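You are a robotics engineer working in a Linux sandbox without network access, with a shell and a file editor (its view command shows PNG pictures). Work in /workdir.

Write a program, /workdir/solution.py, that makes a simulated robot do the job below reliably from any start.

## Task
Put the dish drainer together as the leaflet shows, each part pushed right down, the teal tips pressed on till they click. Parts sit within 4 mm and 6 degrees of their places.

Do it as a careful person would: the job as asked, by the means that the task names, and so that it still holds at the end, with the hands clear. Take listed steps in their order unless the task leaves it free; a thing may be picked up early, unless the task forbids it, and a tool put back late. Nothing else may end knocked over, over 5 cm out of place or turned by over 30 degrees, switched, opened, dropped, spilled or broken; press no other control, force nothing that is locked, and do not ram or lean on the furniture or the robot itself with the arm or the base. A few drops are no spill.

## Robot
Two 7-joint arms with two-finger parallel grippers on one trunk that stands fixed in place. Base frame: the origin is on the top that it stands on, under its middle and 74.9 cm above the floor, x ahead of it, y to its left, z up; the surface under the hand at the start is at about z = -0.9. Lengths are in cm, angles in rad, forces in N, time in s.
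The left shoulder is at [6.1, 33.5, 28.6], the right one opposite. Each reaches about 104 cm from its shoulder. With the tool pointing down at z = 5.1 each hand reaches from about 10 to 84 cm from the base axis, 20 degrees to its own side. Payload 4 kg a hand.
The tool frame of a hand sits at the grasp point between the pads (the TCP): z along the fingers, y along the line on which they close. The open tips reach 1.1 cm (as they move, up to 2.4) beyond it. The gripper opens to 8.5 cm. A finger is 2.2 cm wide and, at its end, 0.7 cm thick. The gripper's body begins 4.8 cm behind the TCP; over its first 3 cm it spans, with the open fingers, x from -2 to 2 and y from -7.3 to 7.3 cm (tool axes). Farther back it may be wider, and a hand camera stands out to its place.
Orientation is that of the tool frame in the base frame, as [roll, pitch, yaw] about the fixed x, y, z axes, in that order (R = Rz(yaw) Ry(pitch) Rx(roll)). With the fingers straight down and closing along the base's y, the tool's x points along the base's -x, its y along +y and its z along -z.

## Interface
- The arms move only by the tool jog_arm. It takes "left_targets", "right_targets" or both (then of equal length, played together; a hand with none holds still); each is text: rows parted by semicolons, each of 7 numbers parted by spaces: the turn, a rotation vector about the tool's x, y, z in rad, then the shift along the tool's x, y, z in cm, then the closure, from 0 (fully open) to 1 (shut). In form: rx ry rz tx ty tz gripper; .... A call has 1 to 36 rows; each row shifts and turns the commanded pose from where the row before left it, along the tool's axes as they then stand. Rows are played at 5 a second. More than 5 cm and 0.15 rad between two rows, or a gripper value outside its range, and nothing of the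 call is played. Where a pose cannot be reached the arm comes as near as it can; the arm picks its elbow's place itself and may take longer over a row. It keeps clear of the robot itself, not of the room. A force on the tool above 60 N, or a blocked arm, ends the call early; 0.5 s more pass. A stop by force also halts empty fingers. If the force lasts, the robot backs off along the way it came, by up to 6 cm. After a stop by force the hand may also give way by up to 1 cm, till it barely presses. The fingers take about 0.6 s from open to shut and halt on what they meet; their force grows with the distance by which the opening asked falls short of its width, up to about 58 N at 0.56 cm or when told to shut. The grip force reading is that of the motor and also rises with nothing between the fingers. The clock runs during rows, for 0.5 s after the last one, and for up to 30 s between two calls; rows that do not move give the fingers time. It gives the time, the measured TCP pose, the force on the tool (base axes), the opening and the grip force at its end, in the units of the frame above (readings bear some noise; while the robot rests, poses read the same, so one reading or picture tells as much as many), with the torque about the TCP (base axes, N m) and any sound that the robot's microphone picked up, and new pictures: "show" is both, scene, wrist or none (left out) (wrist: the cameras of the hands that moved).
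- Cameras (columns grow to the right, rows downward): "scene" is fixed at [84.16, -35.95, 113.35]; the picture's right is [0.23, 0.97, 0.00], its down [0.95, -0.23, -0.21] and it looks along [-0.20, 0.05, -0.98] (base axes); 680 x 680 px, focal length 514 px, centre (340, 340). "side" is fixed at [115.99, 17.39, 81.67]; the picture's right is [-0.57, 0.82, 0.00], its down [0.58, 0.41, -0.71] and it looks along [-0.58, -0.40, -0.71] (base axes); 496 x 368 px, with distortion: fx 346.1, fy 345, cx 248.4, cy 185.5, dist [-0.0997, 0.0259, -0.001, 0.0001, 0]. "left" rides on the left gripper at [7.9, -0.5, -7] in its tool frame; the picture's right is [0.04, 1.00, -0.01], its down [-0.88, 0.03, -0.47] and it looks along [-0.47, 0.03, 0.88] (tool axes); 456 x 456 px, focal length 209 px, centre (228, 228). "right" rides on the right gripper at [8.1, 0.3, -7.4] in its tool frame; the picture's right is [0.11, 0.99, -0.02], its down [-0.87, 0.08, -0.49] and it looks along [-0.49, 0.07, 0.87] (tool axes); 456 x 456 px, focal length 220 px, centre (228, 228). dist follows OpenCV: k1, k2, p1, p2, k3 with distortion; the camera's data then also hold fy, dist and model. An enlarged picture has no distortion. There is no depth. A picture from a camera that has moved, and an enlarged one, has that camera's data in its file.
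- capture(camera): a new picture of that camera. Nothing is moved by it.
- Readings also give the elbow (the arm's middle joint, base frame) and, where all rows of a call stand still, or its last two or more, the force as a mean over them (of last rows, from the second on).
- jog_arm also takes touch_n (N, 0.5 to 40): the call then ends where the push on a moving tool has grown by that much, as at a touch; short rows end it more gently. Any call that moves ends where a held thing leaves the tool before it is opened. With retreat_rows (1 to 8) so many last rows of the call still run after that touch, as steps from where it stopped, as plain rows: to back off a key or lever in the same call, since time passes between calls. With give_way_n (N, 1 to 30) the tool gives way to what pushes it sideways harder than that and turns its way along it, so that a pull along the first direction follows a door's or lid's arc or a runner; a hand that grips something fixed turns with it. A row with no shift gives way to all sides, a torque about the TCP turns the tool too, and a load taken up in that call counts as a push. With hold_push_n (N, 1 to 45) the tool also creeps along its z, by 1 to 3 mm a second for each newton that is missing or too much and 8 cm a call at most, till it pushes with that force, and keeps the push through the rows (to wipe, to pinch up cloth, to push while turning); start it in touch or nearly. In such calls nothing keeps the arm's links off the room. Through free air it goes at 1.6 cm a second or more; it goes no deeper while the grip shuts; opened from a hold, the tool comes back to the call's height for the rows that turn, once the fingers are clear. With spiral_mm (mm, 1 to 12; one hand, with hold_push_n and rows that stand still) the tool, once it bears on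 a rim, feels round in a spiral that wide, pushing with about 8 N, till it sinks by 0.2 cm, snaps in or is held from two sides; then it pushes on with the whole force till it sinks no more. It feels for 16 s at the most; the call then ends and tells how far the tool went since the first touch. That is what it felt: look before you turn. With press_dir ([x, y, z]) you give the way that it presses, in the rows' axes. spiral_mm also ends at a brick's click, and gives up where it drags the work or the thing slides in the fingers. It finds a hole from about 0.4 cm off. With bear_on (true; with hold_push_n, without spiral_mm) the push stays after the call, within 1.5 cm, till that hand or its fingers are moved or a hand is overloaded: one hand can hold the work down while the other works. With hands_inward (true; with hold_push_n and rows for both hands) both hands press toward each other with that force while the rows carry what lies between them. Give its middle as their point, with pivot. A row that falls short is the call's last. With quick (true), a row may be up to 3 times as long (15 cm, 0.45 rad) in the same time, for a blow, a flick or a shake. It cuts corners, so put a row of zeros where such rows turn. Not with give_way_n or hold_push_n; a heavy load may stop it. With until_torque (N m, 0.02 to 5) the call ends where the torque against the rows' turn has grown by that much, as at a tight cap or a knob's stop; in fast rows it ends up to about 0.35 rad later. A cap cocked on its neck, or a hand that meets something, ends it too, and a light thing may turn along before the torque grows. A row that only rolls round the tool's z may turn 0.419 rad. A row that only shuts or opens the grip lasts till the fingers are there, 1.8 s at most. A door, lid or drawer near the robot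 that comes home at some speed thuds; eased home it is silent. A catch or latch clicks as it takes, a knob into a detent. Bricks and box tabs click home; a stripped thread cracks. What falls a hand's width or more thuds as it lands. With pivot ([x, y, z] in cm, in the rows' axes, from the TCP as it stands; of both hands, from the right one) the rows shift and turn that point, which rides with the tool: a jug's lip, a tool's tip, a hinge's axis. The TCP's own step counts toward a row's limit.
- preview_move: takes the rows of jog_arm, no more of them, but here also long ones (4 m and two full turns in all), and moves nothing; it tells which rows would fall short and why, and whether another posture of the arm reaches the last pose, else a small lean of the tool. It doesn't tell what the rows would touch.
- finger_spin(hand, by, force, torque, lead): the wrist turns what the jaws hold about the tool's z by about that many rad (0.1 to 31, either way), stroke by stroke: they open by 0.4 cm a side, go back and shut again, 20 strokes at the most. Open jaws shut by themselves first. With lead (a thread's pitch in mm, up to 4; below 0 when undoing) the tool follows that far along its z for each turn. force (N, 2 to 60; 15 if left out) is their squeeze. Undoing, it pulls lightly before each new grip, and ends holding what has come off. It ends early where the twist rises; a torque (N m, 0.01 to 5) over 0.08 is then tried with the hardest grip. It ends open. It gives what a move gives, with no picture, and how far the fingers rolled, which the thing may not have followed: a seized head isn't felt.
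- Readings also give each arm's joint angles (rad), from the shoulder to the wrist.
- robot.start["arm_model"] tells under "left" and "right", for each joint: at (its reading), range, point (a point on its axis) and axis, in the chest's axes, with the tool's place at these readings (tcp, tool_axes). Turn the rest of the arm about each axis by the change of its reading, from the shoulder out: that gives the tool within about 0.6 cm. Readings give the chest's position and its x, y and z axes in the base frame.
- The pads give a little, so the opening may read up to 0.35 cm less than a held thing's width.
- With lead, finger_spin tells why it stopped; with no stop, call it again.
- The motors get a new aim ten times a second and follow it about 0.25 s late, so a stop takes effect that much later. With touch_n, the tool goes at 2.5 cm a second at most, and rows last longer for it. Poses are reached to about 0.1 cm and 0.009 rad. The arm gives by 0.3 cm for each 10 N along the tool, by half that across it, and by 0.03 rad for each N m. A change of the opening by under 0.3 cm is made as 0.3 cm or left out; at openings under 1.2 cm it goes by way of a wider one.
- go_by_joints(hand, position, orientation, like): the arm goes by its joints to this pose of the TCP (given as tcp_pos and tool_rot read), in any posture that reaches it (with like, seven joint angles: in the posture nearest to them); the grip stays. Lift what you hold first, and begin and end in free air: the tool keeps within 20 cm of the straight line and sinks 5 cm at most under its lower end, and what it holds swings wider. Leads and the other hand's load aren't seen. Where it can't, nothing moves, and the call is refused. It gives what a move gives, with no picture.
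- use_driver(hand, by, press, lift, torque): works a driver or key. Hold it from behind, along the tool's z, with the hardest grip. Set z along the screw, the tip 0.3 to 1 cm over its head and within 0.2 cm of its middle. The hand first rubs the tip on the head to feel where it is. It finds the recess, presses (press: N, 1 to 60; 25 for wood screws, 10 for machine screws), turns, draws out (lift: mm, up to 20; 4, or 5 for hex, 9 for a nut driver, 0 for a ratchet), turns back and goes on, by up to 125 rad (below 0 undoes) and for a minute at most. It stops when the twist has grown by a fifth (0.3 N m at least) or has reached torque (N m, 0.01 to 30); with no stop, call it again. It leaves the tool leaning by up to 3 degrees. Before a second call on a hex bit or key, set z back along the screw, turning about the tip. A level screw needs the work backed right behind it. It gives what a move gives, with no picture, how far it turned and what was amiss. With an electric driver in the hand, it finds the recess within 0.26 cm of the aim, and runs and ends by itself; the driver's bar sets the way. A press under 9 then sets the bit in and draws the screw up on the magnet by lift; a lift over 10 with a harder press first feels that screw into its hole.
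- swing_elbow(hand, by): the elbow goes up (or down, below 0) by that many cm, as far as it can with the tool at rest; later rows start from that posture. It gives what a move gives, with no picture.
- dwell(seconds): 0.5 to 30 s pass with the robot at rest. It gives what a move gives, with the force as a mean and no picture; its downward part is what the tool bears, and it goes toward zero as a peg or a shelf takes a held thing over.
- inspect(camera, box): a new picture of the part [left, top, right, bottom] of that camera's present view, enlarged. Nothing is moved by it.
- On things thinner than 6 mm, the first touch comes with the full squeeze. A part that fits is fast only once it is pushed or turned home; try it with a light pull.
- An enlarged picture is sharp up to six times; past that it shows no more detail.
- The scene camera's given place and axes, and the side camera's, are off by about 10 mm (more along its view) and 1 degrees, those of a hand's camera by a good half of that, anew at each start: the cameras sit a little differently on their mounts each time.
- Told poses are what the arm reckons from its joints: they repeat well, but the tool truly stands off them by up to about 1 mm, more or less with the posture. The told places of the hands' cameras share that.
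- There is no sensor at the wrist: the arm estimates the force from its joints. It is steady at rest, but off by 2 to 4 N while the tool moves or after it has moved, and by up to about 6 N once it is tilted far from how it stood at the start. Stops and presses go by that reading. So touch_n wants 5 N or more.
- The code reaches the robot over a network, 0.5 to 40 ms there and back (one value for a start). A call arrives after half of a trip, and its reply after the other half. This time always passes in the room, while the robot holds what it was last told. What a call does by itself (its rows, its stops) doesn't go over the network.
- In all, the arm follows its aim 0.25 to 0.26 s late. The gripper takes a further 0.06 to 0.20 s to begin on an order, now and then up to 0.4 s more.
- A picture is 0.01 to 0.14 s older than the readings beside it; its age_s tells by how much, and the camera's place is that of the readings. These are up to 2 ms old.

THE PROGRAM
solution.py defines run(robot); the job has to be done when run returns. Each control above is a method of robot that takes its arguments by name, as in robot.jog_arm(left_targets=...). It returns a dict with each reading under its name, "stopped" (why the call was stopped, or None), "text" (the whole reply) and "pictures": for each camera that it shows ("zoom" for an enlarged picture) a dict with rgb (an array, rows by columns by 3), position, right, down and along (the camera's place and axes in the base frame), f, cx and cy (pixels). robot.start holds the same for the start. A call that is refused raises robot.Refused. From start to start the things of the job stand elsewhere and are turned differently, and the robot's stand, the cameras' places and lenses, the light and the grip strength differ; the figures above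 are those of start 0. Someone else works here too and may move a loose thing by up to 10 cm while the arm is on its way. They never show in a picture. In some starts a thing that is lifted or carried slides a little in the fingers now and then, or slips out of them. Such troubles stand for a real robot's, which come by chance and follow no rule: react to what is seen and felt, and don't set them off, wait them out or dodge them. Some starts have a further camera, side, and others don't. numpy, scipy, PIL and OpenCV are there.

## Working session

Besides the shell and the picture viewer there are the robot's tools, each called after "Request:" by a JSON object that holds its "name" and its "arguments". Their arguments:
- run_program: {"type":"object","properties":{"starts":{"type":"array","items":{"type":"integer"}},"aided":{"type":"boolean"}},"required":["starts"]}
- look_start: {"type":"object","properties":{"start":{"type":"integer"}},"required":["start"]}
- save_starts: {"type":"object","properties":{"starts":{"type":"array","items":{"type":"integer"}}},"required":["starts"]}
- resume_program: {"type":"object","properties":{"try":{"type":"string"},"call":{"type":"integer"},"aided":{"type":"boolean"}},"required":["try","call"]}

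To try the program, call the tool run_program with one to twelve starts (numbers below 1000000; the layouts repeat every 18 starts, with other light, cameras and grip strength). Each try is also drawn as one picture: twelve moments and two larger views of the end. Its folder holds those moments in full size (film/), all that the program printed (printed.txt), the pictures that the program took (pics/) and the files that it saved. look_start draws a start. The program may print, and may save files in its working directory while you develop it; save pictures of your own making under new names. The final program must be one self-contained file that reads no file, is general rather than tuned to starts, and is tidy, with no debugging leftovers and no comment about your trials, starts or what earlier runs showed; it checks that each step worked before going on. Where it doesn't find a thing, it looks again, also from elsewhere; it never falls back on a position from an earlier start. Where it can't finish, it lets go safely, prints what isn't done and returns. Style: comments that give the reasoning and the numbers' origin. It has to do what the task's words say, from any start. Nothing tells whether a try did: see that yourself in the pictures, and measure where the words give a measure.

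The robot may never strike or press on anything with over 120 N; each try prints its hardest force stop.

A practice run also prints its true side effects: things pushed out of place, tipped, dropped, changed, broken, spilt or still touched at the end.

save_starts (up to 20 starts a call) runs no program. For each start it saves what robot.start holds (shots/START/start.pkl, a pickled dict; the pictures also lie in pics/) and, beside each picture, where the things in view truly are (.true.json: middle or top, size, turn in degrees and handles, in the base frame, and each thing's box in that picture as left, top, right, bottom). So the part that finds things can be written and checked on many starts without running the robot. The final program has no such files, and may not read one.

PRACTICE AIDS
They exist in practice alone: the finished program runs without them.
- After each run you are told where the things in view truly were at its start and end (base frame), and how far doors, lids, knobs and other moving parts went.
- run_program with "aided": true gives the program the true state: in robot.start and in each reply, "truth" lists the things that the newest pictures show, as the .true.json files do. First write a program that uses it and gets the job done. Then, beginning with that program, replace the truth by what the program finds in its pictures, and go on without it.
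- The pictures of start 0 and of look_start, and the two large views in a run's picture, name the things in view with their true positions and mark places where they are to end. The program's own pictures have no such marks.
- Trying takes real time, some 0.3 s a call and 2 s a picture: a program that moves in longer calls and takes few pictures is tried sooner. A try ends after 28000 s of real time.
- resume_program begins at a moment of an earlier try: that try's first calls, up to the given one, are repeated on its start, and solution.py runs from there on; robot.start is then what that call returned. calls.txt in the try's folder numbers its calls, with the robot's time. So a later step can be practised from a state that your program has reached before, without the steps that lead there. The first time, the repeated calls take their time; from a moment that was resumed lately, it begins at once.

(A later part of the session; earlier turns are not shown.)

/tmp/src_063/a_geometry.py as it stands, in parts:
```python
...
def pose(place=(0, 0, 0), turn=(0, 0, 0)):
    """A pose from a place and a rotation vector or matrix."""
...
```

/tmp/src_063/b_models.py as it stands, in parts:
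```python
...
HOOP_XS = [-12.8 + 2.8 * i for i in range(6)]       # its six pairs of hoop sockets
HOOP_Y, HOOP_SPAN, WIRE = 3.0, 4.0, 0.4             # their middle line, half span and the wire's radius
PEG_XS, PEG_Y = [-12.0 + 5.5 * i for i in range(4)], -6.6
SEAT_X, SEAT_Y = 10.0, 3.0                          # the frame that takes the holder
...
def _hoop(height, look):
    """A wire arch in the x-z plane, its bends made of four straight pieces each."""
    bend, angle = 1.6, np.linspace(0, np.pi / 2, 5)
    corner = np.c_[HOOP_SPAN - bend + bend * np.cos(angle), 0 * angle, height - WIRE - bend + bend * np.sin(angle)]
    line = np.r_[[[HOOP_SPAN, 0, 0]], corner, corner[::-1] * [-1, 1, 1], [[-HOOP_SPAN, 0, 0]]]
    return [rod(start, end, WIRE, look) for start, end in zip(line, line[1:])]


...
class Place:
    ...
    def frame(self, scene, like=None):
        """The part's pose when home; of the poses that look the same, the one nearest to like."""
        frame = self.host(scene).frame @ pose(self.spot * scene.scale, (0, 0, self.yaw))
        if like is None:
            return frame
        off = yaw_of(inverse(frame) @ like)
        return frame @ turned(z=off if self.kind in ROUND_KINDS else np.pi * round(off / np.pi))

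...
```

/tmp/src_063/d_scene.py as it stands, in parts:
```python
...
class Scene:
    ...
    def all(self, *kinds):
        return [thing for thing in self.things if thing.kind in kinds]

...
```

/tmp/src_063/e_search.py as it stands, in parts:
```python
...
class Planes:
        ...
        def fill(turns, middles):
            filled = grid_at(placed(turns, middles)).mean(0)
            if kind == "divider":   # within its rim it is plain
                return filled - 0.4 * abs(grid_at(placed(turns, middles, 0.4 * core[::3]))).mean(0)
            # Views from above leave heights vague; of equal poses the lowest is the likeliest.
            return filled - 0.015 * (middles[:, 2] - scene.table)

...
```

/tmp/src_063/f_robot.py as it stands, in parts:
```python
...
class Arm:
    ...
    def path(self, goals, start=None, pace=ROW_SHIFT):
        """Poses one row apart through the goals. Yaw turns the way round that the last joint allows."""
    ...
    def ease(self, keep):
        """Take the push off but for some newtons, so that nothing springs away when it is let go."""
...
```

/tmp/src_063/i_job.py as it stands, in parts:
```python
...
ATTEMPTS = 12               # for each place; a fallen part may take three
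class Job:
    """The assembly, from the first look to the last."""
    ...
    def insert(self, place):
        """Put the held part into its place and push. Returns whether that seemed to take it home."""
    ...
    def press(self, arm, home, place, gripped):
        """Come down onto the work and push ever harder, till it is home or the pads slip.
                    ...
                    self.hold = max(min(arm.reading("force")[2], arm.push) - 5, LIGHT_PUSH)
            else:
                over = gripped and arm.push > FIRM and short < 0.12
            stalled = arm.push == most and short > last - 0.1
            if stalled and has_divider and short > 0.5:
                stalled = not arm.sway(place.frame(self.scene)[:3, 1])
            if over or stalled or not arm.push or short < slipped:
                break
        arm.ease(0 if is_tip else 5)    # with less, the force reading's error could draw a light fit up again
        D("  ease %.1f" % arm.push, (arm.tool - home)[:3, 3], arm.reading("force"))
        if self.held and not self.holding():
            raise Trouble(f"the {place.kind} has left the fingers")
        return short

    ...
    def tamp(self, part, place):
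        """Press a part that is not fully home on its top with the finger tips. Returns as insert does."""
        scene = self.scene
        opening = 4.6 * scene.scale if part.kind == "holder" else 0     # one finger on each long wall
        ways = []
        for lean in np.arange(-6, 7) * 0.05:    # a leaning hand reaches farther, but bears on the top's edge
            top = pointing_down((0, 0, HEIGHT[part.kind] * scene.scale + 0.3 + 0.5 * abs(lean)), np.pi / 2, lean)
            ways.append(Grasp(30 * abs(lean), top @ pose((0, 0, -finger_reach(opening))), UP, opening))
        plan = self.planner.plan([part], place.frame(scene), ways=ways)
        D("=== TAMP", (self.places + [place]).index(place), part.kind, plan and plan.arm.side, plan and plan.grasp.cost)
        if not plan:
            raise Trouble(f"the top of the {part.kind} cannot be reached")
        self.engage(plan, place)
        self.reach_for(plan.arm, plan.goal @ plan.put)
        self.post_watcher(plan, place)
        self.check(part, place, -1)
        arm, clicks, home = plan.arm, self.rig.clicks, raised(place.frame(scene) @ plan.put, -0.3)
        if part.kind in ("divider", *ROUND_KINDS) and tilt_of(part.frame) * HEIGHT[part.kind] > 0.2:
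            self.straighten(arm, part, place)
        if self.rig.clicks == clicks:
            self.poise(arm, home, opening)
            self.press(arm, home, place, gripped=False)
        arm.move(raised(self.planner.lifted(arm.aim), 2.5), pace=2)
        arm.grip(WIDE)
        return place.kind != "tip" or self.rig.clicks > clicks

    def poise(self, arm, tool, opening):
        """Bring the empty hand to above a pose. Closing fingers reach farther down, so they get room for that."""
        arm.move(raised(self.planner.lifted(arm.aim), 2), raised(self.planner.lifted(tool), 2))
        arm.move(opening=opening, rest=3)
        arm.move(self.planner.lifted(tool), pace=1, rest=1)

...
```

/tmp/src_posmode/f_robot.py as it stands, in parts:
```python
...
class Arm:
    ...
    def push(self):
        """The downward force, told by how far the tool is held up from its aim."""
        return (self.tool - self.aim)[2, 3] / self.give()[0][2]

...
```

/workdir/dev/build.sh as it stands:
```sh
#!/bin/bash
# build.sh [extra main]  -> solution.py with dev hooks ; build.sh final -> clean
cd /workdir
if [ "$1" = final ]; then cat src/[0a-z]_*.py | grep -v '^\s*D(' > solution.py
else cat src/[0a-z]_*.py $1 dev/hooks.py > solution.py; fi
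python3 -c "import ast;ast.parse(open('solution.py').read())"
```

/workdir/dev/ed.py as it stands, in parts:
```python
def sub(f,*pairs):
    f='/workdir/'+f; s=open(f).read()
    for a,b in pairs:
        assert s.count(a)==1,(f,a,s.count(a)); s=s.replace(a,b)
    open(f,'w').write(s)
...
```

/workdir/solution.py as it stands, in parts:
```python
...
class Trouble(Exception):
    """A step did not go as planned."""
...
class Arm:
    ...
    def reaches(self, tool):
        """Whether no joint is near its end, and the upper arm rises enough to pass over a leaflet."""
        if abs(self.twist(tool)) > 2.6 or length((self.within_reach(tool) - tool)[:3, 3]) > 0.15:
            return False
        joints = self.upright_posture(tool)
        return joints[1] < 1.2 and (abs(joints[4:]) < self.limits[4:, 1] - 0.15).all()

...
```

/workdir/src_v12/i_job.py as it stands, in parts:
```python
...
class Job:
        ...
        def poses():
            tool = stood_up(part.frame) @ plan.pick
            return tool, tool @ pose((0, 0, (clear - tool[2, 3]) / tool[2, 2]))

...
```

```bash
cd /workdir/dev; cat resume.py; cat /tmp/x_stop.py; cat t21.py; ls ../shots | tr '\n' ' '
```

```text
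# resume.py RUN:CALL ... [extra.py] -> builds solution.py that can go on from any of these moments
from off import *
import zlib,base64,subprocess
S=[]; extra=''
for a in sys.argv[1:]:
    if a.endswith('.py'): extra+=open(a).read(); continue
    name,c=a.split(':'); r=Run(name); c=int(c); st=load(r.start)
    st['pictures']={k:dict(p,rgb=np.zeros_like(p['rgb'])) for k,p in st['pictures'].items() if k in('left','right')}
    m=next((m for m in r.meta if m['call']>c),r.meta[-1])
    S.append(dict(key=r.calls[c-1][2].get('left_tcp_pos') or next(x[2]['left_tcp_pos'] for x in r.calls[c-1::-1] if 'left_tcp_pos' in x[2]),start=st,mounts=m['mounts'],scale=m['scale'],things=m['things'],
        last=next(x[2] for x in r.calls[c-1::-1] if 'left_tcp_pos' in x[2])))
open('/tmp/main.py','w').write('''
import zlib,base64,pickle
_S=pickle.loads(zlib.decompress(base64.b64decode(%r)))
class _Proxy:
    def __init__(s,r,start): s.r,s.start=r,start
    def __getattr__(s,n): return getattr(s.r,n)
def run(robot):
    now=robot.dwell(seconds=0.5)
    s=min(_S,key=lambda s:length(np.array(s['key'])-now['left_tcp_pos']))
    job=Job(_Proxy(robot,s['start'])); rig,sc=job.rig,job.scene; rig.state.update(now)
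    for arm in rig.arms.values(): arm.aim=arm.tool; arm.asked_opening=min(arm.opening,WIDE)
    sc.mounts.update(s['mounts']); sc.scale=s['scale']; sc.things=[Thing(k,f) for k,f,h,p in s['things']]
    for pl in sc.places:
        if pl.on and not pl.on.part: continue
        for t,m in zip(sc.things,s['things']):
            if m[3] and t.kind==pl.kind and length((t.frame-pl.frame(sc))[:3,3])<1: t.place,pl.part=pl,t
    job.survey.begin=lambda: None; next(p for p in sc.places if not p.part).tried=True
    try: job.assemble()
    except Trouble as trouble: print(f"Giving up, as {trouble}.")
    finally: job.finish()
'''%base64.b64encode(zlib.compress(pickle.dumps(S)))+extra)
subprocess.run(['bash','/workdir/dev/build.sh','/tmp/main.py'])
_xfill=Job.fill
def _xf(self,place,attempts=ATTEMPTS):
    if place.kind=='peg': raise Trouble('test over')
    return _xfill(self,place,min(attempts,3))
Job.fill=_xf
import glob,re,sys,collections
import numpy as np
out=collections.defaultdict(list)
for d in sorted(glob.glob('/workdir/runs/'+sys.argv[1])):
    try: L=open(d+'/dev.txt').read().splitlines()
    except: continue
    for l in L:
        m=re.search(r'CHECK ([\d.]+) 0 \[(.*?)\] tilt ([\d.]+) (.*?) base',l)
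        if m:
            v=[float(x) for x in m.group(2).replace(',',' ').split()]
            out[m.group(4)].append((v[2]+float(m.group(3)),d[-8:]))
for k,v in out.items():
    a=np.array([x[0] for x in v])
    print(k,len(a),'mean %.3f sd %.3f'%(np.median(a),1.48*np.median(abs(a-np.median(a)))),[(round(x[0],2),x[1][-2:]) for x in sorted(v)[-12:]])
0 1 10 104 11 12 123457 13 14 15 16 17 18 19 2 20 21 22 23 24 25 26 27 271828 28 29 3 30 31 314159 32 33 34 35 36 39 4 40 42 43 46 48 5 53 6 654321 7 74 777777 86 88 9 94 
```

```bash
cd /workdir; rm -rf /tmp/src_064; cp -r src /tmp/src_064; cd dev; cat > /tmp/e1.py <<'EOF'
import sys; sys.path.insert(0,'/workdir/dev')
from ed import *
sub('src/i_job.py',
("""        arm.ease(0 if is_tip else 5)    # with less, the force reading's error could draw a light fit up again
""",
"""        # Only a loose tip is let go with no push; below 5 N the force reading's error can draw a light fit up again.
        arm.ease(0 if is_tip and self.rig.clicks == clicks else 5)
"""),
("""        if self.rig.clicks == clicks:
            self.poise(arm, home, opening)
            self.press(arm, home, place, gripped=False)
""",
"""        # A hoop is pressed at both ends of its flat top, since a leg that is down would take half of the push.
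        ends = [pose(place.frame(scene)[:3, 0] * x * scene.scale) @ home for x in (-HOOP_TOP, HOOP_TOP)]
        for spot in ends if "hoop" in part.kind and all(map(arm.reaches, ends)) else [home]:
            if self.rig.clicks == clicks:
                self.poise(arm, spot, opening)
                self.press(arm, spot, place, gripped=False)
"""))
sub('src/b_models.py',
("""HOOP_Y, HOOP_SPAN, WIRE = 3.0, 4.0, 0.4             # their middle line, half span and the wire's radius
""",
"""HOOP_Y, HOOP_SPAN = 3.0, 4.0                        # their middle line and half span
HOOP_TOP, WIRE = 2.4, 0.4                           # half of a hoop's flat top, and its wire's radius
"""),
("""    bend, angle = 1.6, np.linspace(0, np.pi / 2, 5)
    corner = np.c_[HOOP_SPAN - bend + bend * np.cos(angle),""",
"""    bend, angle = HOOP_SPAN - HOOP_TOP, np.linspace(0, np.pi / 2, 5)
    corner = np.c_[HOOP_TOP + bend * np.cos(angle),"""))
EOF
python3 /tmp/e1.py; cd ..; diff -r /tmp/src_064 src; cat src/e_search.py; grep -n "click\|snap" -r runs/064_start106/calls.txt | head -5 | cut -c1-200
```

```text
diff -r /tmp/src_064/b_models.py src/b_models.py
11c11,12
< HOOP_Y, HOOP_SPAN, WIRE = 3.0, 4.0, 0.4             # their middle line, half span and the wire's radius
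---
> HOOP_Y, HOOP_SPAN = 3.0, 4.0                        # their middle line and half span
> HOOP_TOP, WIRE = 2.4, 0.4                           # half of a hoop's flat top, and its wire's radius
65,66c66,67
<     bend, angle = 1.6, np.linspace(0, np.pi / 2, 5)
<     corner = np.c_[HOOP_SPAN - bend + bend * np.cos(angle), 0 * angle, height - WIRE - bend + bend * np.sin(angle)]
---
>     bend, angle = HOOP_SPAN - HOOP_TOP, np.linspace(0, np.pi / 2, 5)
>     corner = np.c_[HOOP_TOP + bend * np.cos(angle), 0 * angle, height - WIRE - bend + bend * np.sin(angle)]
diff -r /tmp/src_064/i_job.py src/i_job.py
421c421,422
<         arm.ease(0 if is_tip else 5)    # with less, the force reading's error could draw a light fit up again
---
>         # Only a loose tip is let go with no push; below 5 N the force reading's error can draw a light fit up again.
>         arm.ease(0 if is_tip and self.rig.clicks == clicks else 5)
456,458c457,462
<         if self.rig.clicks == clicks:
<             self.poise(arm, home, opening)
<             self.press(arm, home, place, gripped=False)
---
>         # A hoop is pressed at both ends of its flat top, since a leg that is down would take half of the push.
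>         ends = [pose(place.frame(scene)[:3, 0] * x * scene.scale) @ home for x in (-HOOP_TOP, HOOP_TOP)]
>         for spot in ends if "hoop" in part.kind and all(map(arm.reaches, ends)) else [home]:
>             if self.rig.clicks == clicks:
>                 self.poise(arm, spot, opening)
>                 self.press(arm, spot, place, gripped=False)


# --------------------------------------------------------------------------
# Finding things from scratch. The views are laid onto level planes, and each
# thing's outline is tried there at every place and yaw. The edge fit above then
# refines the best guesses and tells the true ones from the false.
# --------------------------------------------------------------------------

CELL, DIRECTIONS = 0.2, 16      # the planes' grid (half a wire's radius), and edge directions told apart


class Planes:
    """Level slices through what some views show round a middle, out to a half size."""

    def __init__(self, views, middle, half):
        self.views, self.cache = views, {}
        self.corner = np.asarray(middle[:2], float) - half
        self.size = tuple(int(v) for v in np.broadcast_to(2 * np.asarray(half) / CELL, 2))

    def holds(self, point):
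        return (abs((point[:2] - self.corner) / CELL / self.size - 0.5) < 0.5).all()

    def slice(self, feature, height):
        """An array [y, x]: the views' mean log blue or rims, or how far from dark or teal the least such view is.

        A point inside a dark part looks dark from everywhere, so the last two carve out the parts
        wherever most of the camera stations see them.
        """
        layers, seen = [], collections.defaultdict(bool)
        for view in self.views:
            lens = np.array([[view.f, 0, view.middle[0] - 0.5], [0, view.f, view.middle[1] - 0.5], [0, 0, 1]])
            plane = np.array([[CELL, 0, self.corner[0]], [0, CELL, self.corner[1]], [0, 0, height], [0, 0, 1]])
            red, green, blue = np.moveaxis(view.log_rgb, 2, 0)
            image = abs(view.rims) if feature == "rims" else {"teal": red - green, "dark": red, "blue": blue}[feature]
            layers.append(cv2.warpPerspective(image, lens @ inverse(view.frame)[:3] @ plane, self.size,
                                              flags=cv2.INTER_LINEAR | cv2.WARP_INVERSE_MAP, borderValue=np.nan))
            seen[view.station] |= np.isfinite(layers[-1])
        merged = (np.fmax.reduce(layers) if feature in ("dark", "teal")
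                  else np.nansum(layers, 0) / np.maximum(np.isfinite(layers).sum(0), 1))
        known = 2 * sum(seen.values()) > (0 if feature == "blue" else len(seen))
        return np.where(known, merged, np.nan).astype(np.float32)

    def edge_maps(self, feature, height):
        """For each direction, how clearly the slice rises that way near each second cell (0 to 1)."""
        key = feature, round(height, 1)
        if key not in self.cache:
            layer = self.slice(*key)
            rise = np.nan_to_num([cv2.Sobel(layer, -1, 1, 0), cv2.Sobel(layer, -1, 0, 1)]) / 4
            size = np.hypot(*rise) + 1e-6
            clear = size ** 2 / (size ** 2 + (0.06 if feature == "blue" else 0.15) ** 2)
            maps = []
            for angle in np.arange(DIRECTIONS, dtype=np.float32) * 2 * np.pi / DIRECTIONS:
                agree = np.maximum((rise[0] * np.cos(angle) + rise[1] * np.sin(angle)) / size - 0.7, 0) / 0.3
                maps.append(cv2.dilate(clear * agree, np.ones((3, 3)))[::2, ::2])
            # Print and grain rise every way; taking off the mean leaves them no credit.
            self.cache[key] = np.array(maps) - np.mean(maps, 0)
        return self.cache[key]

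    def guesses(self, feature, points, ways, yaws, count):
        """The best (score, pose) for an outline given as points and the ways in which the slice rises."""
        pad = int(length(points[:, :2]).max() / (2 * CELL)) + 2
        maps = {z: np.pad(self.edge_maps(feature, z), ((0, 0), (pad, pad), (pad, pad))) for z in set(points[:, 2])}
        rows, columns = np.array(maps[points[0, 2]].shape[1:]) - 2 * pad
        scores = np.zeros((len(yaws), rows, columns), np.float32)
        for i, yaw in enumerate(yaws):
            cells = np.round(apply(turned(z=yaw), points)[:, :2] / (2 * CELL)).astype(int) + pad
            bins = np.round((np.arctan2(ways[:, 1], ways[:, 0]) + yaw) * DIRECTIONS / (2 * np.pi)).astype(int)
            for (x, y), z, direction in zip(cells, points[:, 2], bins % DIRECTIONS):
                scores[i] += maps[z][direction, y:y + rows, x:x + columns]
        best = scores.max(0) / len(points)
        peaks = np.argwhere(best == ndimage.maximum_filter(best, 5))
        peaks = peaks[np.argsort(-best[tuple(peaks.T)])[:count]]
        spots = self.corner + peaks[:, ::-1] * 2 * CELL
        return [(best[y, x], pose((*spot, 0), (0, 0, yaws[scores[:, y, x].argmax()])))
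                for (y, x), spot in zip(peaks, spots)]

    def flat_guesses(self, kind, scale, table, yaws=np.arange(0, 2 * np.pi, 0.03), count=1):
        """Guesses for the base or a tray, by the rims and holes that show from above."""
        edges = Edges(SHAPES[kind].at(pose((0, 0, table)), scale), [], 500 * UP, 1.3)
        points = np.c_[edges.place[:, :2], edges.place[:, 2].round(1)]
        found = self.guesses("blue", points, edges.out * edges.sign[:, None], yaws, count)
        return [(score, raised(frame, table)) for score, frame in found]

    def standing_guesses(self, kind, scale, floor):
        """Guesses for a part that stands upright on a floor, by its cross-sections at a few heights."""
        solid_holder = Shape.of([box((-2.8, -4.5, 0), (2.8, 4.5, HEIGHT["holder"]), TEAL)])
        shape = (solid_holder if kind == "holder" else SHAPES[kind]).at(pose((0, 0, floor)), scale)
        height = HEIGHT[kind] * scale
        levels = floor + (np.array([height / 2]) if kind == "tip" else np.arange(height - 0.4, 2.5, -2.0))
        _, place, tangent, off_face, _ = shape.outline(500 * UP, 0.5)
        ways = unit(np.cross(tangent, UP))
        ways *= np.sign((ways * off_face).sum(1))[:, None]
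        points = np.concatenate([np.c_[place[:, :2], np.full(len(place), z)] for z in levels])
        ways = np.tile(ways, (len(levels), 1))
        on_rim = (shape.distance(points - 0.12 * ways) < 0) & (shape.distance(points + 0.3 * ways) > 0.2)
        yaws = [0.0] if kind in ROUND_KINDS else np.arange(0, np.pi, 0.07)
        found = self.guesses("teal" if kind in TEAL_KINDS else "dark", points[on_rim], ways[on_rim], yaws, 40)
        return [raised(frame, floor) for score, frame in found if score > 0.15]

    def strays(self, kind, scene):
        """A grid [x, y, z], 2 cells fine: 1 in unknown things of a part's colour, -1 in known things."""
        heights = scene.table + np.arange(-1, 46) * 2 * CELL    # up to a part that is perched on others
        teal = np.clip((-0.12 - np.nan_to_num([self.slice("teal", z) for z in heights])) / 0.25, 0, 1)
        if kind in TEAL_KINDS:
            grid = teal
        elif kind == "divider":     # its broad faces may glint or pass for shadows, but its rim shows from all sides
            grid = np.clip(2 * np.nan_to_num([self.slice("rims", z) for z in heights]) - 0.6, 0, 1)
        else:   # Black is what is darker than its surroundings, and not much wider than the part.
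            disc = cv2.getStructuringElement(cv2.MORPH_ELLIPSE, (13, 13))
            dark = np.array([self.slice("dark", z) for z in heights])
            dark = np.array([cv2.morphologyEx(layer, cv2.MORPH_BLACKHAT, disc)
                             for layer in np.nan_to_num(dark, nan=np.nanmedian(dark))])
            grid = dark ** 2 / (dark ** 2 + 0.4 ** 2) * (1 - teal)
        grid = ndimage.maximum_filter(grid, (1, 3, 3))[:, ::2, ::2].T.copy()
        origin = np.append(self.corner, heights[0])
        cells = origin + np.moveaxis(np.indices(grid.shape), 0, -1) * 2 * CELL
        for thing in scene.things:
            near = (length(cells - thing.frame[:3, 3]) < (19 if thing.kind in FLAT_KINDS else 12)) & (not thing.hand)
            near &= cells[..., 2] < scene.shape(thing).corners()[:, 2].max() + 1
            gap = np.concatenate([scene.shape(thing).distance(part) for part in np.array_split(cells[near], 20)])
            halo = -0.1 if thing.kind in FLAT_KINDS else 0.5     # the views carve a known part out too large
            grid[near] = np.minimum(grid[near], np.select([gap < -0.1, gap < halo], [-1, 0], 1))
        grid[..., 0] = -1
        return origin, grid

    def along_rims(self, points, onward):
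        """For each row of points, how well the rims that show at them run toward the onward points (-1 to 1)."""
        votes = []
        for view in self.views:
            pixels = view.project(points)
            rims = ndimage.map_coordinates(view.rims, pixels.T[::-1], order=0, cval=np.nan).T
            votes.append((rims * np.exp(-2j * np.angle((view.project(onward) - pixels) @ [1, 1j]))).real)
        return np.nansum(votes, (0, 2)) / np.maximum(np.isfinite(votes).sum((0, 2)), 1)

    def fallen_guesses(self, kind, scene, count):
        """Guesses for a part in any pose, by how well it fills what no known thing accounts for.

        Many poses are thrown at such cells, half of them level, and the best climb uphill at random.
        """
        origin, grid = self.strays(kind, scene)
        seeds = origin + np.argwhere(grid > 0.5) * 2 * CELL
        if not len(seeds):
            return []
        random, throws = np.random.default_rng(0), 200_000
        from_middle = inverse(scene.middle(kind))
        shape = SHAPES[kind].at(from_middle, scene.scale)
        rim = Edges(shape, [], np.array([0, 500, 0]), 0.8)
        core = rim.place * [1, 0, 1] if kind == "divider" else random.permutation(shape.skin(0.8))[:40, :3]

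        def placed(turns, middles, points=core):
            return points @ turns.as_matrix().transpose(0, 2, 1) + middles[:, None]

        def grid_at(points):
            return ndimage.map_coordinates(grid, (points - origin).T / (2 * CELL), order=1, cval=-1)

        def fill(turns, middles):
            filled = grid_at(placed(turns, middles)).mean(0)
            if kind == "divider":   # within its rim it is plain
                return filled - 0.4 * abs(grid_at(placed(turns, middles, 0.4 * core[::3]))).mean(0)
            # Views from above leave heights vague; of equal poses the lowest is the likeliest.
            return filled - 0.015 * (middles[:, 2] - scene.table)

        angles = Rotation.from_quat(random.normal(size=(throws, 4))).as_euler("xyz")
        angles[::2, :2] = np.round(angles[::2, :2] / (np.pi / 2)) * np.pi / 2
        turns = Rotation.from_euler("xyz", angles)
        middles = random.choice(seeds, throws) - turns.apply(random.choice(core, throws))
        # The best of each 4 cm square, or one large stain would draw them all.
        order = np.argsort(-fill(turns, middles))[:throws // 10]
        squares = middles[order, :2] // 4 @ [1, 1000]
        best = np.concatenate([order[squares == square][:150:3] for square in np.unique(squares)])
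        turns, middles = turns[best], middles[best]
        scores = fill(turns, middles)
        for stride in np.geomspace(1, 0.1, 300):
            new_turns = Rotation.from_rotvec(random.normal(0, 0.2 * stride, middles.shape)) * turns
            new_middles = middles + random.normal(0, 0.6 * stride, middles.shape)
            new_scores = fill(new_turns, new_middles)
            better = (new_scores > scores)[:, None]
            turns = Rotation.from_quat(np.where(better, new_turns.as_quat(), turns.as_quat()))
            middles, scores = np.where(better, new_middles, middles), np.maximum(scores, new_scores)
        points, chosen, apart = placed(turns, middles), [], 2.5 if kind == "holder" else 1.3
        if kind == "divider":
            scores += 2 * self.along_rims(points, placed(turns, middles, core + np.cross(rim.out, [0, 0.1, 0])))
        for i in np.argsort(-scores):
            rivals = [k for k in chosen if length((middles[k] - middles[i])[:2]) < 4]
            if (len(chosen) < count and len(rivals) < (2 if kind == "tip" else 4) and scores[i] > 0.25
                    and all(length(points[i][:, None] - points[k]).min(1).max() > apart for k in rivals)):
                chosen.append(i)
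        D("   guesses", kind, scores[chosen].round(2))
        return [pose(middles[i], turns[i].as_matrix()) @ from_middle for i in chosen]
```

Request:
{"name": "save_starts", "arguments": {"starts": [106,108]}}

```text
shots/106: start.pkl, pics/000_scene.true.json, pics/000_right.true.json, pics/000_left.true.json, pics/000_side.true.json
shots/108: start.pkl, pics/000_scene.true.json, pics/000_right.true.json, pics/000_left.true.json, pics/000_side.true.json
```

```bash
cd /workdir/dev; cat > /tmp/e2.py <<'EOF'
import sys; sys.path.insert(0,'/workdir/dev')
from ed import *
sub('src/i_job.py',
("""        # A hoop is pressed at both ends of its flat top, since a leg that is down would take half of the push.
""","""        # A hoop is also pressed at both ends of its flat top, since a leg that is down takes half of the push.
"""),
("""        for spot in ends if "hoop" in part.kind and all(map(arm.reaches, ends)) else [home]:
            if self.rig.clicks == clicks:
                self.poise(arm, spot, opening)
""","""        if self.rig.clicks == clicks:
            for spot in [home] + [end for end in ends if "hoop" in part.kind and arm.reaches(end)]:
                self.poise(arm, spot, opening)
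"""))
sub('src/e_search.py',
("""        def fill(turns, middles):
""","""        def fill(turns, middles):
            \"\"\"How well the part fills unknown cells at each of these poses.\"\"\"
"""))
EOF
python3 /tmp/e2.py; sed -n '/def tamp/,/def poise/p' ../src/i_job.py
cat > /tmp/x_stop2.py <<'EOF'
_xfill=Job.fill
_xn=[0]
def _xf(self,place,attempts=ATTEMPTS):
    if not place.part: _xn[0]+=1
    if _xn[0]>2: raise Trouble('test over')
    return _xfill(self,place,min(attempts,3))
Job.fill=_xf
EOF
sed -n '155,160p' ../runs/064_start106/calls.txt | cut -c1-120;  sed -n '652,657p' ../runs/064_start108/calls.txt | cut -c1-120
python3 resume.py 064_start106:159 064_start108:656 /tmp/x_stop2.py; grep -c _Proxy ../solution.py
```

```text
    def tamp(self, part, place):
        """Press a part that is not fully home on its top with the finger tips. Returns as insert does."""
        scene = self.scene
        opening = 4.6 * scene.scale if part.kind == "holder" else 0     # one finger on each long wall
        ways = []
        for lean in np.arange(-6, 7) * 0.05:    # a leaning hand reaches farther, but bears on the top's edge
            top = pointing_down((0, 0, HEIGHT[part.kind] * scene.scale + 0.3 + 0.5 * abs(lean)), np.pi / 2, lean)
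            ways.append(Grasp(30 * abs(lean), top @ pose((0, 0, -finger_reach(opening))), UP, opening))
        plan = self.planner.plan([part], place.frame(scene), ways=ways)
        D("=== TAMP", (self.places + [place]).index(place), part.kind, plan and plan.arm.side, plan and plan.grasp.cost)
        if not plan:
            raise Trouble(f"the top of the {part.kind} cannot be reached")
        self.engage(plan, place)
        self.reach_for(plan.arm, plan.goal @ plan.put)
        self.post_watcher(plan, place)
        self.check(part, place, -1)
        arm, clicks, home = plan.arm, self.rig.clicks, raised(place.frame(scene) @ plan.put, -0.3)
        if part.kind in ("divider", *ROUND_KINDS) and tilt_of(part.frame) * HEIGHT[part.kind] > 0.2:
            self.straighten(arm, part, place)
        # A hoop is also pressed at both ends of its flat top, since a leg that is down takes half of the push.
        ends = [pose(place.frame(scene)[:3, 0] * x * scene.scale) @ home for x in (-HOOP_TOP, HOOP_TOP)]
        if self.rig.clicks == clicks:
            for spot in [home] + [end for end in ends if "hoop" in part.kind and arm.reaches(end)]:
                self.poise(arm, spot, opening)
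                self.press(arm, spot, place, gripped=False)
        arm.move(raised(self.planner.lifted(arm.aim), 2.5), pace=2)
        arm.grip(WIDE)
        return place.kind != "tip" or self.rig.clicks > clicks

    def poise(self, arm, tool, opening):
155 212.9 s jog_arm
156 212.9 s inspect
157 212.9 s inspect
158 213.2 s inspect
159 213.2 s inspect
160 219.3 s jog_arm
652 883.0 s jog_arm
653 883.0 s inspect
654 883.0 s inspect
655 886.5 s inspect
656 886.5 s inspect
657 891.8 s jog_arm
2
```

Request:
{"name": "resume_program", "arguments": {"try": "064_start106", "call": 159}}

```text
start 106: the program ran to its end; ended at 451 s after 150 calls; force stops 0; side effects: none; picture: runs/066_start106/film.png
truly, at the start (base frame, cm): drainer base middle [44.9, 13.6, 1.1], turned 114.0 degrees; tall black hoop middle [62.6, -19.5, 5.0], turned 180.0 degrees; tall black hoop middle [72.0, -13.6, 5.0], turned -5.0 degrees; tall black hoop middle [64.5, -5.2, 5.0], turned -54.0 degrees; low teal hoop middle [68.7, -8.5, 3.4], turned -178.0 degrees; low teal hoop middle [59.8, -15.8, 3.4], turned -32.0 degrees; low teal hoop middle [55.9, -11.7, 3.4], turned 108.0 degrees; black peg middle [44.0, 42.4, 4.5], turned -155.0 degrees; black peg middle [40.5, 38.4, 4.5], turned 10.0 degrees; black peg middle [37.5, 34.7, 4.5], turned -127.0 degrees; black peg middle [33.0, 32.2, 4.5], turned 51.0 degrees; cutlery holder middle [28.3, 45.1, 4.1], turned -62.0 degrees; black divider middle [37.2, 51.9, 5.1], turned 130.0 degrees; teal tip middle [44.7, 46.0, 0.9], turned -118.0 degrees; teal tip middle [40.1, 42.4, 0.9], turned -32.0 degrees; teal tip middle [34.4, 42.1, 0.9], turned 151.0 degrees
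truly, at the end (base frame, cm): drainer base middle [44.9, 13.6, 1.1], turned 114.0 degrees; tall black hoop middle [62.6, -19.5, 5.0], turned 180.0 degrees; tall black hoop middle [72.0, -13.6, 5.0], turned -5.0 degrees; tall black hoop middle [64.5, -5.2, 5.0], turned -54.0 degrees; low teal hoop middle [42.9, 11.0, 4.2], turned 114.0 degrees; low teal hoop middle [59.8, -15.8, 3.4], turned -32.0 degrees; low teal hoop middle [41.9, 13.3, 4.2], turned 114.0 degrees; black peg middle [44.0, 42.4, 4.5], turned -155.0 degrees; black peg middle [40.5, 38.4, 4.5], turned 10.0 degrees; black peg middle [37.5, 34.7, 4.5], turned -127.0 degrees; black peg middle [33.0, 32.2, 4.5], turned 51.0 degrees; cutlery holder middle [28.3, 45.1, 4.1], turned -62.0 degrees; black divider middle [37.2, 51.9, 5.1], turned 130.0 degrees; teal tip middle [44.7, 46.0, 0.9], turned -118.0 degrees; teal tip middle [40.1, 42.4, 0.9], turned -32.0 degrees; teal tip middle [34.4, 42.1, 0.9], turned 151.0 degrees
Giving up, as test over.
Not fitted: 1 x low hoop, 3 x tall hoop, 1 x holder, 1 x divider, 4 x peg, 4 x tip
```

```bash
cd /workdir/dev; grep -v "sight\|pre-grasp\|lookout\|jog_arm" ../runs/066_start106/dev.txt | cut -c1-140 | head -120
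```

```text
   0.0 #0 === TAMP 0 low hoop left 0.0
 230.4 #8   CHECK 0.98 0 [-0.101 -0.024  0.153] tilt 0.036 low hoop base [44.894 13.536 -0.341]
 241.1 #13   touch -0.00 [ 0.042 -0.058 -0.002] [-0.4, 0.9, 1.3]
 242.6 #14   push 7 [ 0.032 -0.058 -0.012] [-1.2, 0.5, 6.9] 0.0 [ 0.001 -0.004  0.003]
 244.1 #15   push 14 [ 0.032 -0.048 -0.022] [0.9, 0.1, 12.2] 0.0 [-0.001 -0.003  0.001]
 245.6 #16   push 20 [ 0.022 -0.038 -0.032] [0.0, 0.0, 18.1] 0.0 [-0.003 -0.006  0.   ]
 247.1 #17   push 26 [ 0.022 -0.038 -0.042] [-0.4, 0.4, 26.0] 0.0 [-0.003 -0.003  0.001]
 248.6 #18   push 33 [ 0.022 -0.038 -0.042] [-1.0, 0.3, 32.2] 0.0 [-0.003 -0.006  0.001]
 250.1 #19   push 40 [ 0.042 -0.058 -0.052] [-0.4, 0.5, 39.7] 0.0 [ 0.    -0.002  0.001]
 251.6 #20   push 44 [ 0.032 -0.058 -0.052] [-0.7, 0.0, 43.9] 0.0 [-0.002 -0.005  0.001]
 253.1 #21   ease 0.0 [-0.018  0.072 -0.002] [-0.3, 1.7, 5.2]
 261.9 #26   touch 0.07 [ 0.023 -0.073  0.068] [-0.2, 0.3, -0.2]
 263.4 #27   push 7 [ 0.013 -0.073  0.058] [-1.0, 0.2, 7.5] 0.0 [-0.001 -0.004 -0.001]
 264.9 #28   push 14 [ 0.023 -0.073  0.048] [0.1, -0.4, 14.8] 0.0 [-0.005 -0.003 -0.001]
 266.4 #29   push 21 [ 0.013 -0.083  0.048] [1.2, 0.0, 18.8] 0.0 [-0.005 -0.006 -0.001]
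 267.9 #30   push 27 [ 0.033 -0.093  0.038] [-0.1, -0.1, 26.7] 0.0 [-0.004 -0.004 -0.001]
 269.4 #31   push 34 [ 0.133 -0.173 -0.032] [0.6, -0.3, 31.3] 0.0 [-0.005 -0.001 -0.003]
 270.9 #32   push 39 [ 0.133 -0.173 -0.042] [-0.6, -0.4, 39.5] 0.0 [-0.007 -0.003 -0.003]
 272.4 #33   push 44 [ 0.243 -0.113 -0.172] [1.8, 1.4, 43.2] 0.0 [-0.008 -0.009 -0.003]
 273.9 #34   push 44 [ 0.253 -0.103 -0.182] [3.0, 0.5, 42.7] 0.0 [-0.009 -0.009 -0.003]
 275.4 #35   ease 0.0 [ 0.203 -0.083 -0.152] [2.3, 0.1, 6.1]
 284.2 #40   touch -0.17 [-0.029 -0.032 -0.172] [-0.3, 1.5, 0.6]
 285.7 #41   push 7 [-0.029 -0.022 -0.172] [-1.2, 1.1, 6.6] 0.0 [-0.002 -0.003 -0.001]
 287.2 #42   push 14 [ 0.001 -0.042 -0.192] [-0.4, 1.2, 12.7] 0.0 [-0.003  0.    -0.001]
 288.7 #43   push 21 [-0.009 -0.042 -0.192] [-1.5, 1.2, 21.1] 0.0 [-0.005 -0.002 -0.003]
 290.2 #44   push 28 [ 0.001 -0.042 -0.202] [-2.4, 1.0, 27.9] 0.0 [-0.003  0.002 -0.003]
 291.7 #45   push 35 [-0.009 -0.042 -0.202] [-0.8, 0.8, 33.4] 0.0 [-0.006 -0.005 -0.003]
 293.2 #46   push 41 [-0.019 -0.052 -0.202] [-0.3, 2.1, 39.3] 0.0 [-0.001 -0.006 -0.003]
 294.7 #47   push 44 [ 0.001 -0.052 -0.202] [-1.7, 2.4, 43.9] 0.0 [-0.002 -0.001 -0.002]
 296.2 #48   ease 0.0 [-0.009 -0.052 -0.182] [-1.8, 0.8, 4.1]
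 299.2 #54   CHECK 0.97 0 [-0.007 -0.17   0.017] tilt 0.057 low hoop base [44.912 13.504 -0.349]
 299.2 #54 === PLAN 1 low hoop right cost 1.7 at [68.814 -8.488  0.054] lean 0.00 0.00 open 2.4 [0.    0.    1.947]
 325.1 #66 gripped 0.75 of 0.75 [-0.2, -1.6, 0.8] [ 0.03  -0.051 -0.054]
 340.2 #79   touch 1.19 [0.01  0.056 1.191] [0.0, -1.1, 1.7]
 341.7 #80   push 7 [0.    0.016 1.181] [-1.0, -1.1, 6.4] 0.75 [ 0.003 -0.     0.004]
 343.2 #81   push 14 [-0.03   0.046  1.021] [-0.1, 0.0, 10.1] 0.75 [ 0.007 -0.005  0.002]
 344.7 #82   push 18 [0.01  0.036 0.731] [-0.4, 0.7, 17.2] 0.75 [-0.     0.002  0.003]
 346.2 #83   push 25 [-0.01   0.076  0.651] [-0.8, -0.2, 25.3] 0.75 [-0.001  0.004  0.002]
 347.7 #84   push 31 [-0.21   0.006  0.071] [-2.5, -1.1, 29.7] 0.75 [-0.001  0.001  0.002]
 349.2 #85   ease 0.0 [-0.19   0.036  0.071] [-3.0, -2.7, 6.1]
 354.8 #93   CHECK 0.98 0 [-0.068  0.057  0.113] tilt 0.041 low hoop base [44.967 13.691 -0.371]
 354.8 #93 === TAMP 1 low hoop left 0.0
 373.8 #102   CHECK 0.97 0 [-0.094  0.057  0.157] tilt 0.037 low hoop base [44.897 13.521 -0.361]
 384.4 #107   touch -0.00 [-0.006  0.012 -0.   ] [-1.2, -0.3, 1.2]
 385.9 #108   push 7 [-0.016  0.032 -0.01 ] [-2.4, -0.6, 6.6] 0.0 [ 0.005  0.    -0.001]
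 387.4 #109   push 14 [-0.026  0.032 -0.02 ] [-2.0, 0.5, 14.1] 0.0 [ 0.004 -0.006 -0.002]
 388.9 #110   push 21 [-0.026  0.052 -0.03 ] [-1.1, -0.3, 19.9] 0.0 [ 0.006 -0.002 -0.001]
 390.4 #111   push 28 [-0.026  0.032 -0.04 ] [-0.5, 0.1, 27.0] 0.0 [ 0.006 -0.007 -0.001]
 391.9 #112   push 35 [-0.016  0.022 -0.04 ] [-2.0, 0.3, 35.6] 0.0 [ 0.003 -0.003 -0.002]
 393.4 #113   push 42 [-0.016  0.042 -0.05 ] [-1.4, 0.8, 41.1] 0.0 [ 0.006 -0.002 -0.002]
 394.9 #114   push 44 [-0.036  0.062 -0.05 ] [-1.6, 0.6, 43.1] 0.0 [ 0.006 -0.002 -0.002]
 396.4 #115   ease 0.0 [-0.046  0.102 -0.01 ] [-1.6, 2.8, 4.6]
 405.2 #120   touch 0.07 [-0.005 -0.042  0.07 ] [-0.7, 0.3, 1.1]
 406.7 #121   push 7 [-0.035 -0.012  0.06 ] [-0.4, -1.0, 5.9] 0.0 [-0.004 -0.008 -0.004]
 408.2 #122   push 14 [-0.025 -0.012  0.05 ] [-0.5, 0.3, 13.3] 0.0 [-0.006 -0.003 -0.002]
 409.7 #123   push 21 [ 0.005 -0.032  0.04 ] [-1.6, 0.7, 21.6] 0.0 [-0.002  0.003 -0.002]
 411.2 #124   push 28 [ 0.005 -0.062  0.03 ] [0.1, 0.0, 26.7] 0.0 [-0.004 -0.002 -0.002]
 412.7 #125   push 35 [ 0.085 -0.022 -0.07 ] [1.0, 0.9, 33.5] 0.0 [ 0.003 -0.003 -0.002]
 414.3 #126   push 42 [ 0.135 -0.012 -0.16 ] [2.4, 2.3, 40.7] 0.0 [-0.003 -0.007 -0.002]
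 415.8 #127   push 44 [ 0.135 -0.012 -0.16 ] [2.0, 2.6, 42.9] 0.0 [-0.003 -0.007 -0.002]
 417.3 #128   ease 0.0 [ 0.065  0.028 -0.11 ] [1.3, 1.1, 4.7]
 426.1 #133   touch -0.14 [-0.017 -0.123 -0.141] [-1.2, 1.4, 1.4]
 427.6 #134   push 7 [-0.007 -0.113 -0.151] [-1.7, 1.0, 6.8] 0.0 [-0.002  0.003 -0.   ]
 429.1 #135   push 14 [-0.027 -0.113 -0.151] [-0.5, 0.6, 14.3] 0.0 [-0.004 -0.002  0.001]
 430.6 #136   push 21 [-0.017 -0.123 -0.161] [-0.1, 1.6, 21.7] 0.0 [ 0.001  0.003 -0.   ]
 432.1 #137   push 28 [-0.027 -0.113 -0.161] [-0.7, 1.4, 27.6] 0.0 [-0.001  0.    -0.   ]
 433.6 #138   push 35 [-0.027 -0.113 -0.161] [-1.0, 1.1, 34.0] 0.0 [-0.002 -0.003 -0.   ]
 435.1 #139   push 42 [-0.017 -0.113 -0.171] [-0.8, 2.3, 42.0] 0.0 [ 0.     0.004 -0.   ]
 436.6 #140   push 44 [-0.017 -0.113 -0.171] [-0.4, 1.4, 43.9] 0.0 [-0.001  0.001 -0.   ]
 438.1 #141   ease 0.0 [-0.027 -0.113 -0.151] [0.5, 0.3, 4.2]
 440.9 #147   CHECK 0.96 0 [-0.012 -0.031  0.002] tilt 0.005 low hoop base [44.883 13.508 -0.39 ]
 450.8 #149 real 512 s; calls 318 s of which pictures 11 s (29)
```

```bash
cd /workdir/runs; cat 0[3-6]*/dev.txt | grep "CHECK" | grep hoop | sed -E 's/.*CHECK ([0-9.]+) 0 \[(.*)\] tilt ([0-9.]+) (.*) base.*/\3 \1 \4 \2/' | sort -rn | head -24
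```

```text
0.099 0.94 tall hoop 0.02  0.475 0.447
0.084 0.98 tall hoop 0.053 0.496 0.455
0.070 0.93 tall hoop  0.014  0.298 -0.023
0.066 0.98 low hoop -0.033 -0.172  0.289
0.061 0.96 low hoop -0.039 -0.192  0.243
0.060 0.97 low hoop -0.135 -0.14   0.188
0.058 0.91 tall hoop 0.005 0.335 0.002
0.057 0.97 low hoop -0.007 -0.17   0.017
0.051 0.95 low hoop -0.101 -0.066  0.191
0.049 0.96 low hoop -0.141 -0.082  0.193
0.048 0.97 low hoop -0.117 -0.131  0.112
0.044 0.96 tall hoop  0.093 -0.148  0.145
0.044 0.94 tall hoop 0.009 0.178 0.019
0.043 0.97 low hoop -0.072 -0.052  0.141
0.042 0.95 low hoop -0.116 -0.034  0.157
0.041 0.98 low hoop -0.068  0.057  0.113
0.040 0.97 low hoop -0.076  0.086  0.159
0.039 0.99 low hoop  0.095 -0.016  0.166
0.039 0.97 tall hoop  0.16  -0.024  0.132
0.039 0.97 low hoop  0.124 -0.053  0.202
0.039 0.96 low hoop  0.082 -0.112  0.162
0.039 0.95 low hoop -0.065  0.083  0.209
0.038 0.99 low hoop -0.076  0.059  0.182
0.038 0.93 low hoop -0.056  0.06   0.216
```

Request:
{"name": "resume_program", "arguments": {"try": "064_start108", "call": 656}}

```text
start 108: the program ran to its end; ended at 1058 s after 114 calls; force stops 0; side effects: none; picture: runs/067_start108/film.png
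truly, at the start (base frame, cm): drainer base middle [53.0, -26.4, 0.7], turned 82.0 degrees; tall black hoop middle [43.4, -63.4, 5.0], turned -64.0 degrees; tall black hoop middle [56.0, -59.5, 5.0], turned 16.0 degrees; tall black hoop middle [46.3, -51.5, 5.0], turned -157.0 degrees; low teal hoop middle [50.5, -66.2, 3.2], turned -94.0 degrees; low teal hoop middle [44.0, -56.4, 3.2], turned -106.0 degrees; low teal hoop middle [55.7, -52.1, 3.2], turned -103.0 degrees; black peg middle [72.2, -4.5, 4.5], turned 10.0 degrees; black peg middle [67.6, -1.9, 4.5], turned 67.0 degrees; black peg middle [62.6, -1.7, 4.5], turned -170.0 degrees; black peg middle [54.8, -4.5, 4.5], turned 169.0 degrees; cutlery holder middle [62.6, 7.9, 4.0], turned -83.0 degrees; black divider middle [73.5, 8.4, 5.1], turned 83.0 degrees; teal tip middle [71.3, -0.9, 0.5], turned 178.0 degrees; teal tip middle [66.7, 1.7, 0.5], turned 162.0 degrees; teal tip middle [63.0, 2.8, 0.5], turned 111.0 degrees
truly, at the end (base frame, cm): drainer base middle [52.9, -26.4, 0.7], turned 82.0 degrees; tall black hoop middle [48.0, -39.1, 6.0], turned -98.0 degrees; tall black hoop middle [48.4, -36.3, 6.0], turned 82.0 degrees; tall black hoop middle [48.8, -33.4, 6.0], turned -98.0 degrees; low teal hoop middle [50.0, -24.8, 4.2], turned -98.0 degrees; low teal hoop middle [49.6, -27.7, 4.2], turned -98.0 degrees; low teal hoop middle [49.2, -30.5, 4.2], turned -98.0 degrees; black peg middle [60.3, -22.7, 5.4], turned -12.0 degrees; black peg middle [59.5, -28.5, 5.4], turned 44.0 degrees; black peg middle [58.8, -34.0, 5.4], turned 153.0 degrees; black peg middle [58.0, -39.7, 5.4], turned 126.0 degrees; cutlery holder middle [51.2, -15.8, 4.9], turned -98.0 degrees; black divider middle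 [51.2, -15.8, 6.4], turned 83.0 degrees; teal tip middle [59.5, -28.5, 10.3], turned 61.0 degrees; teal tip middle [60.3, -22.7, 10.3], turned 79.0 degrees; teal tip middle [58.8, -34.0, 10.3], turned 43.0 degrees
The dish drainer is put together.
```

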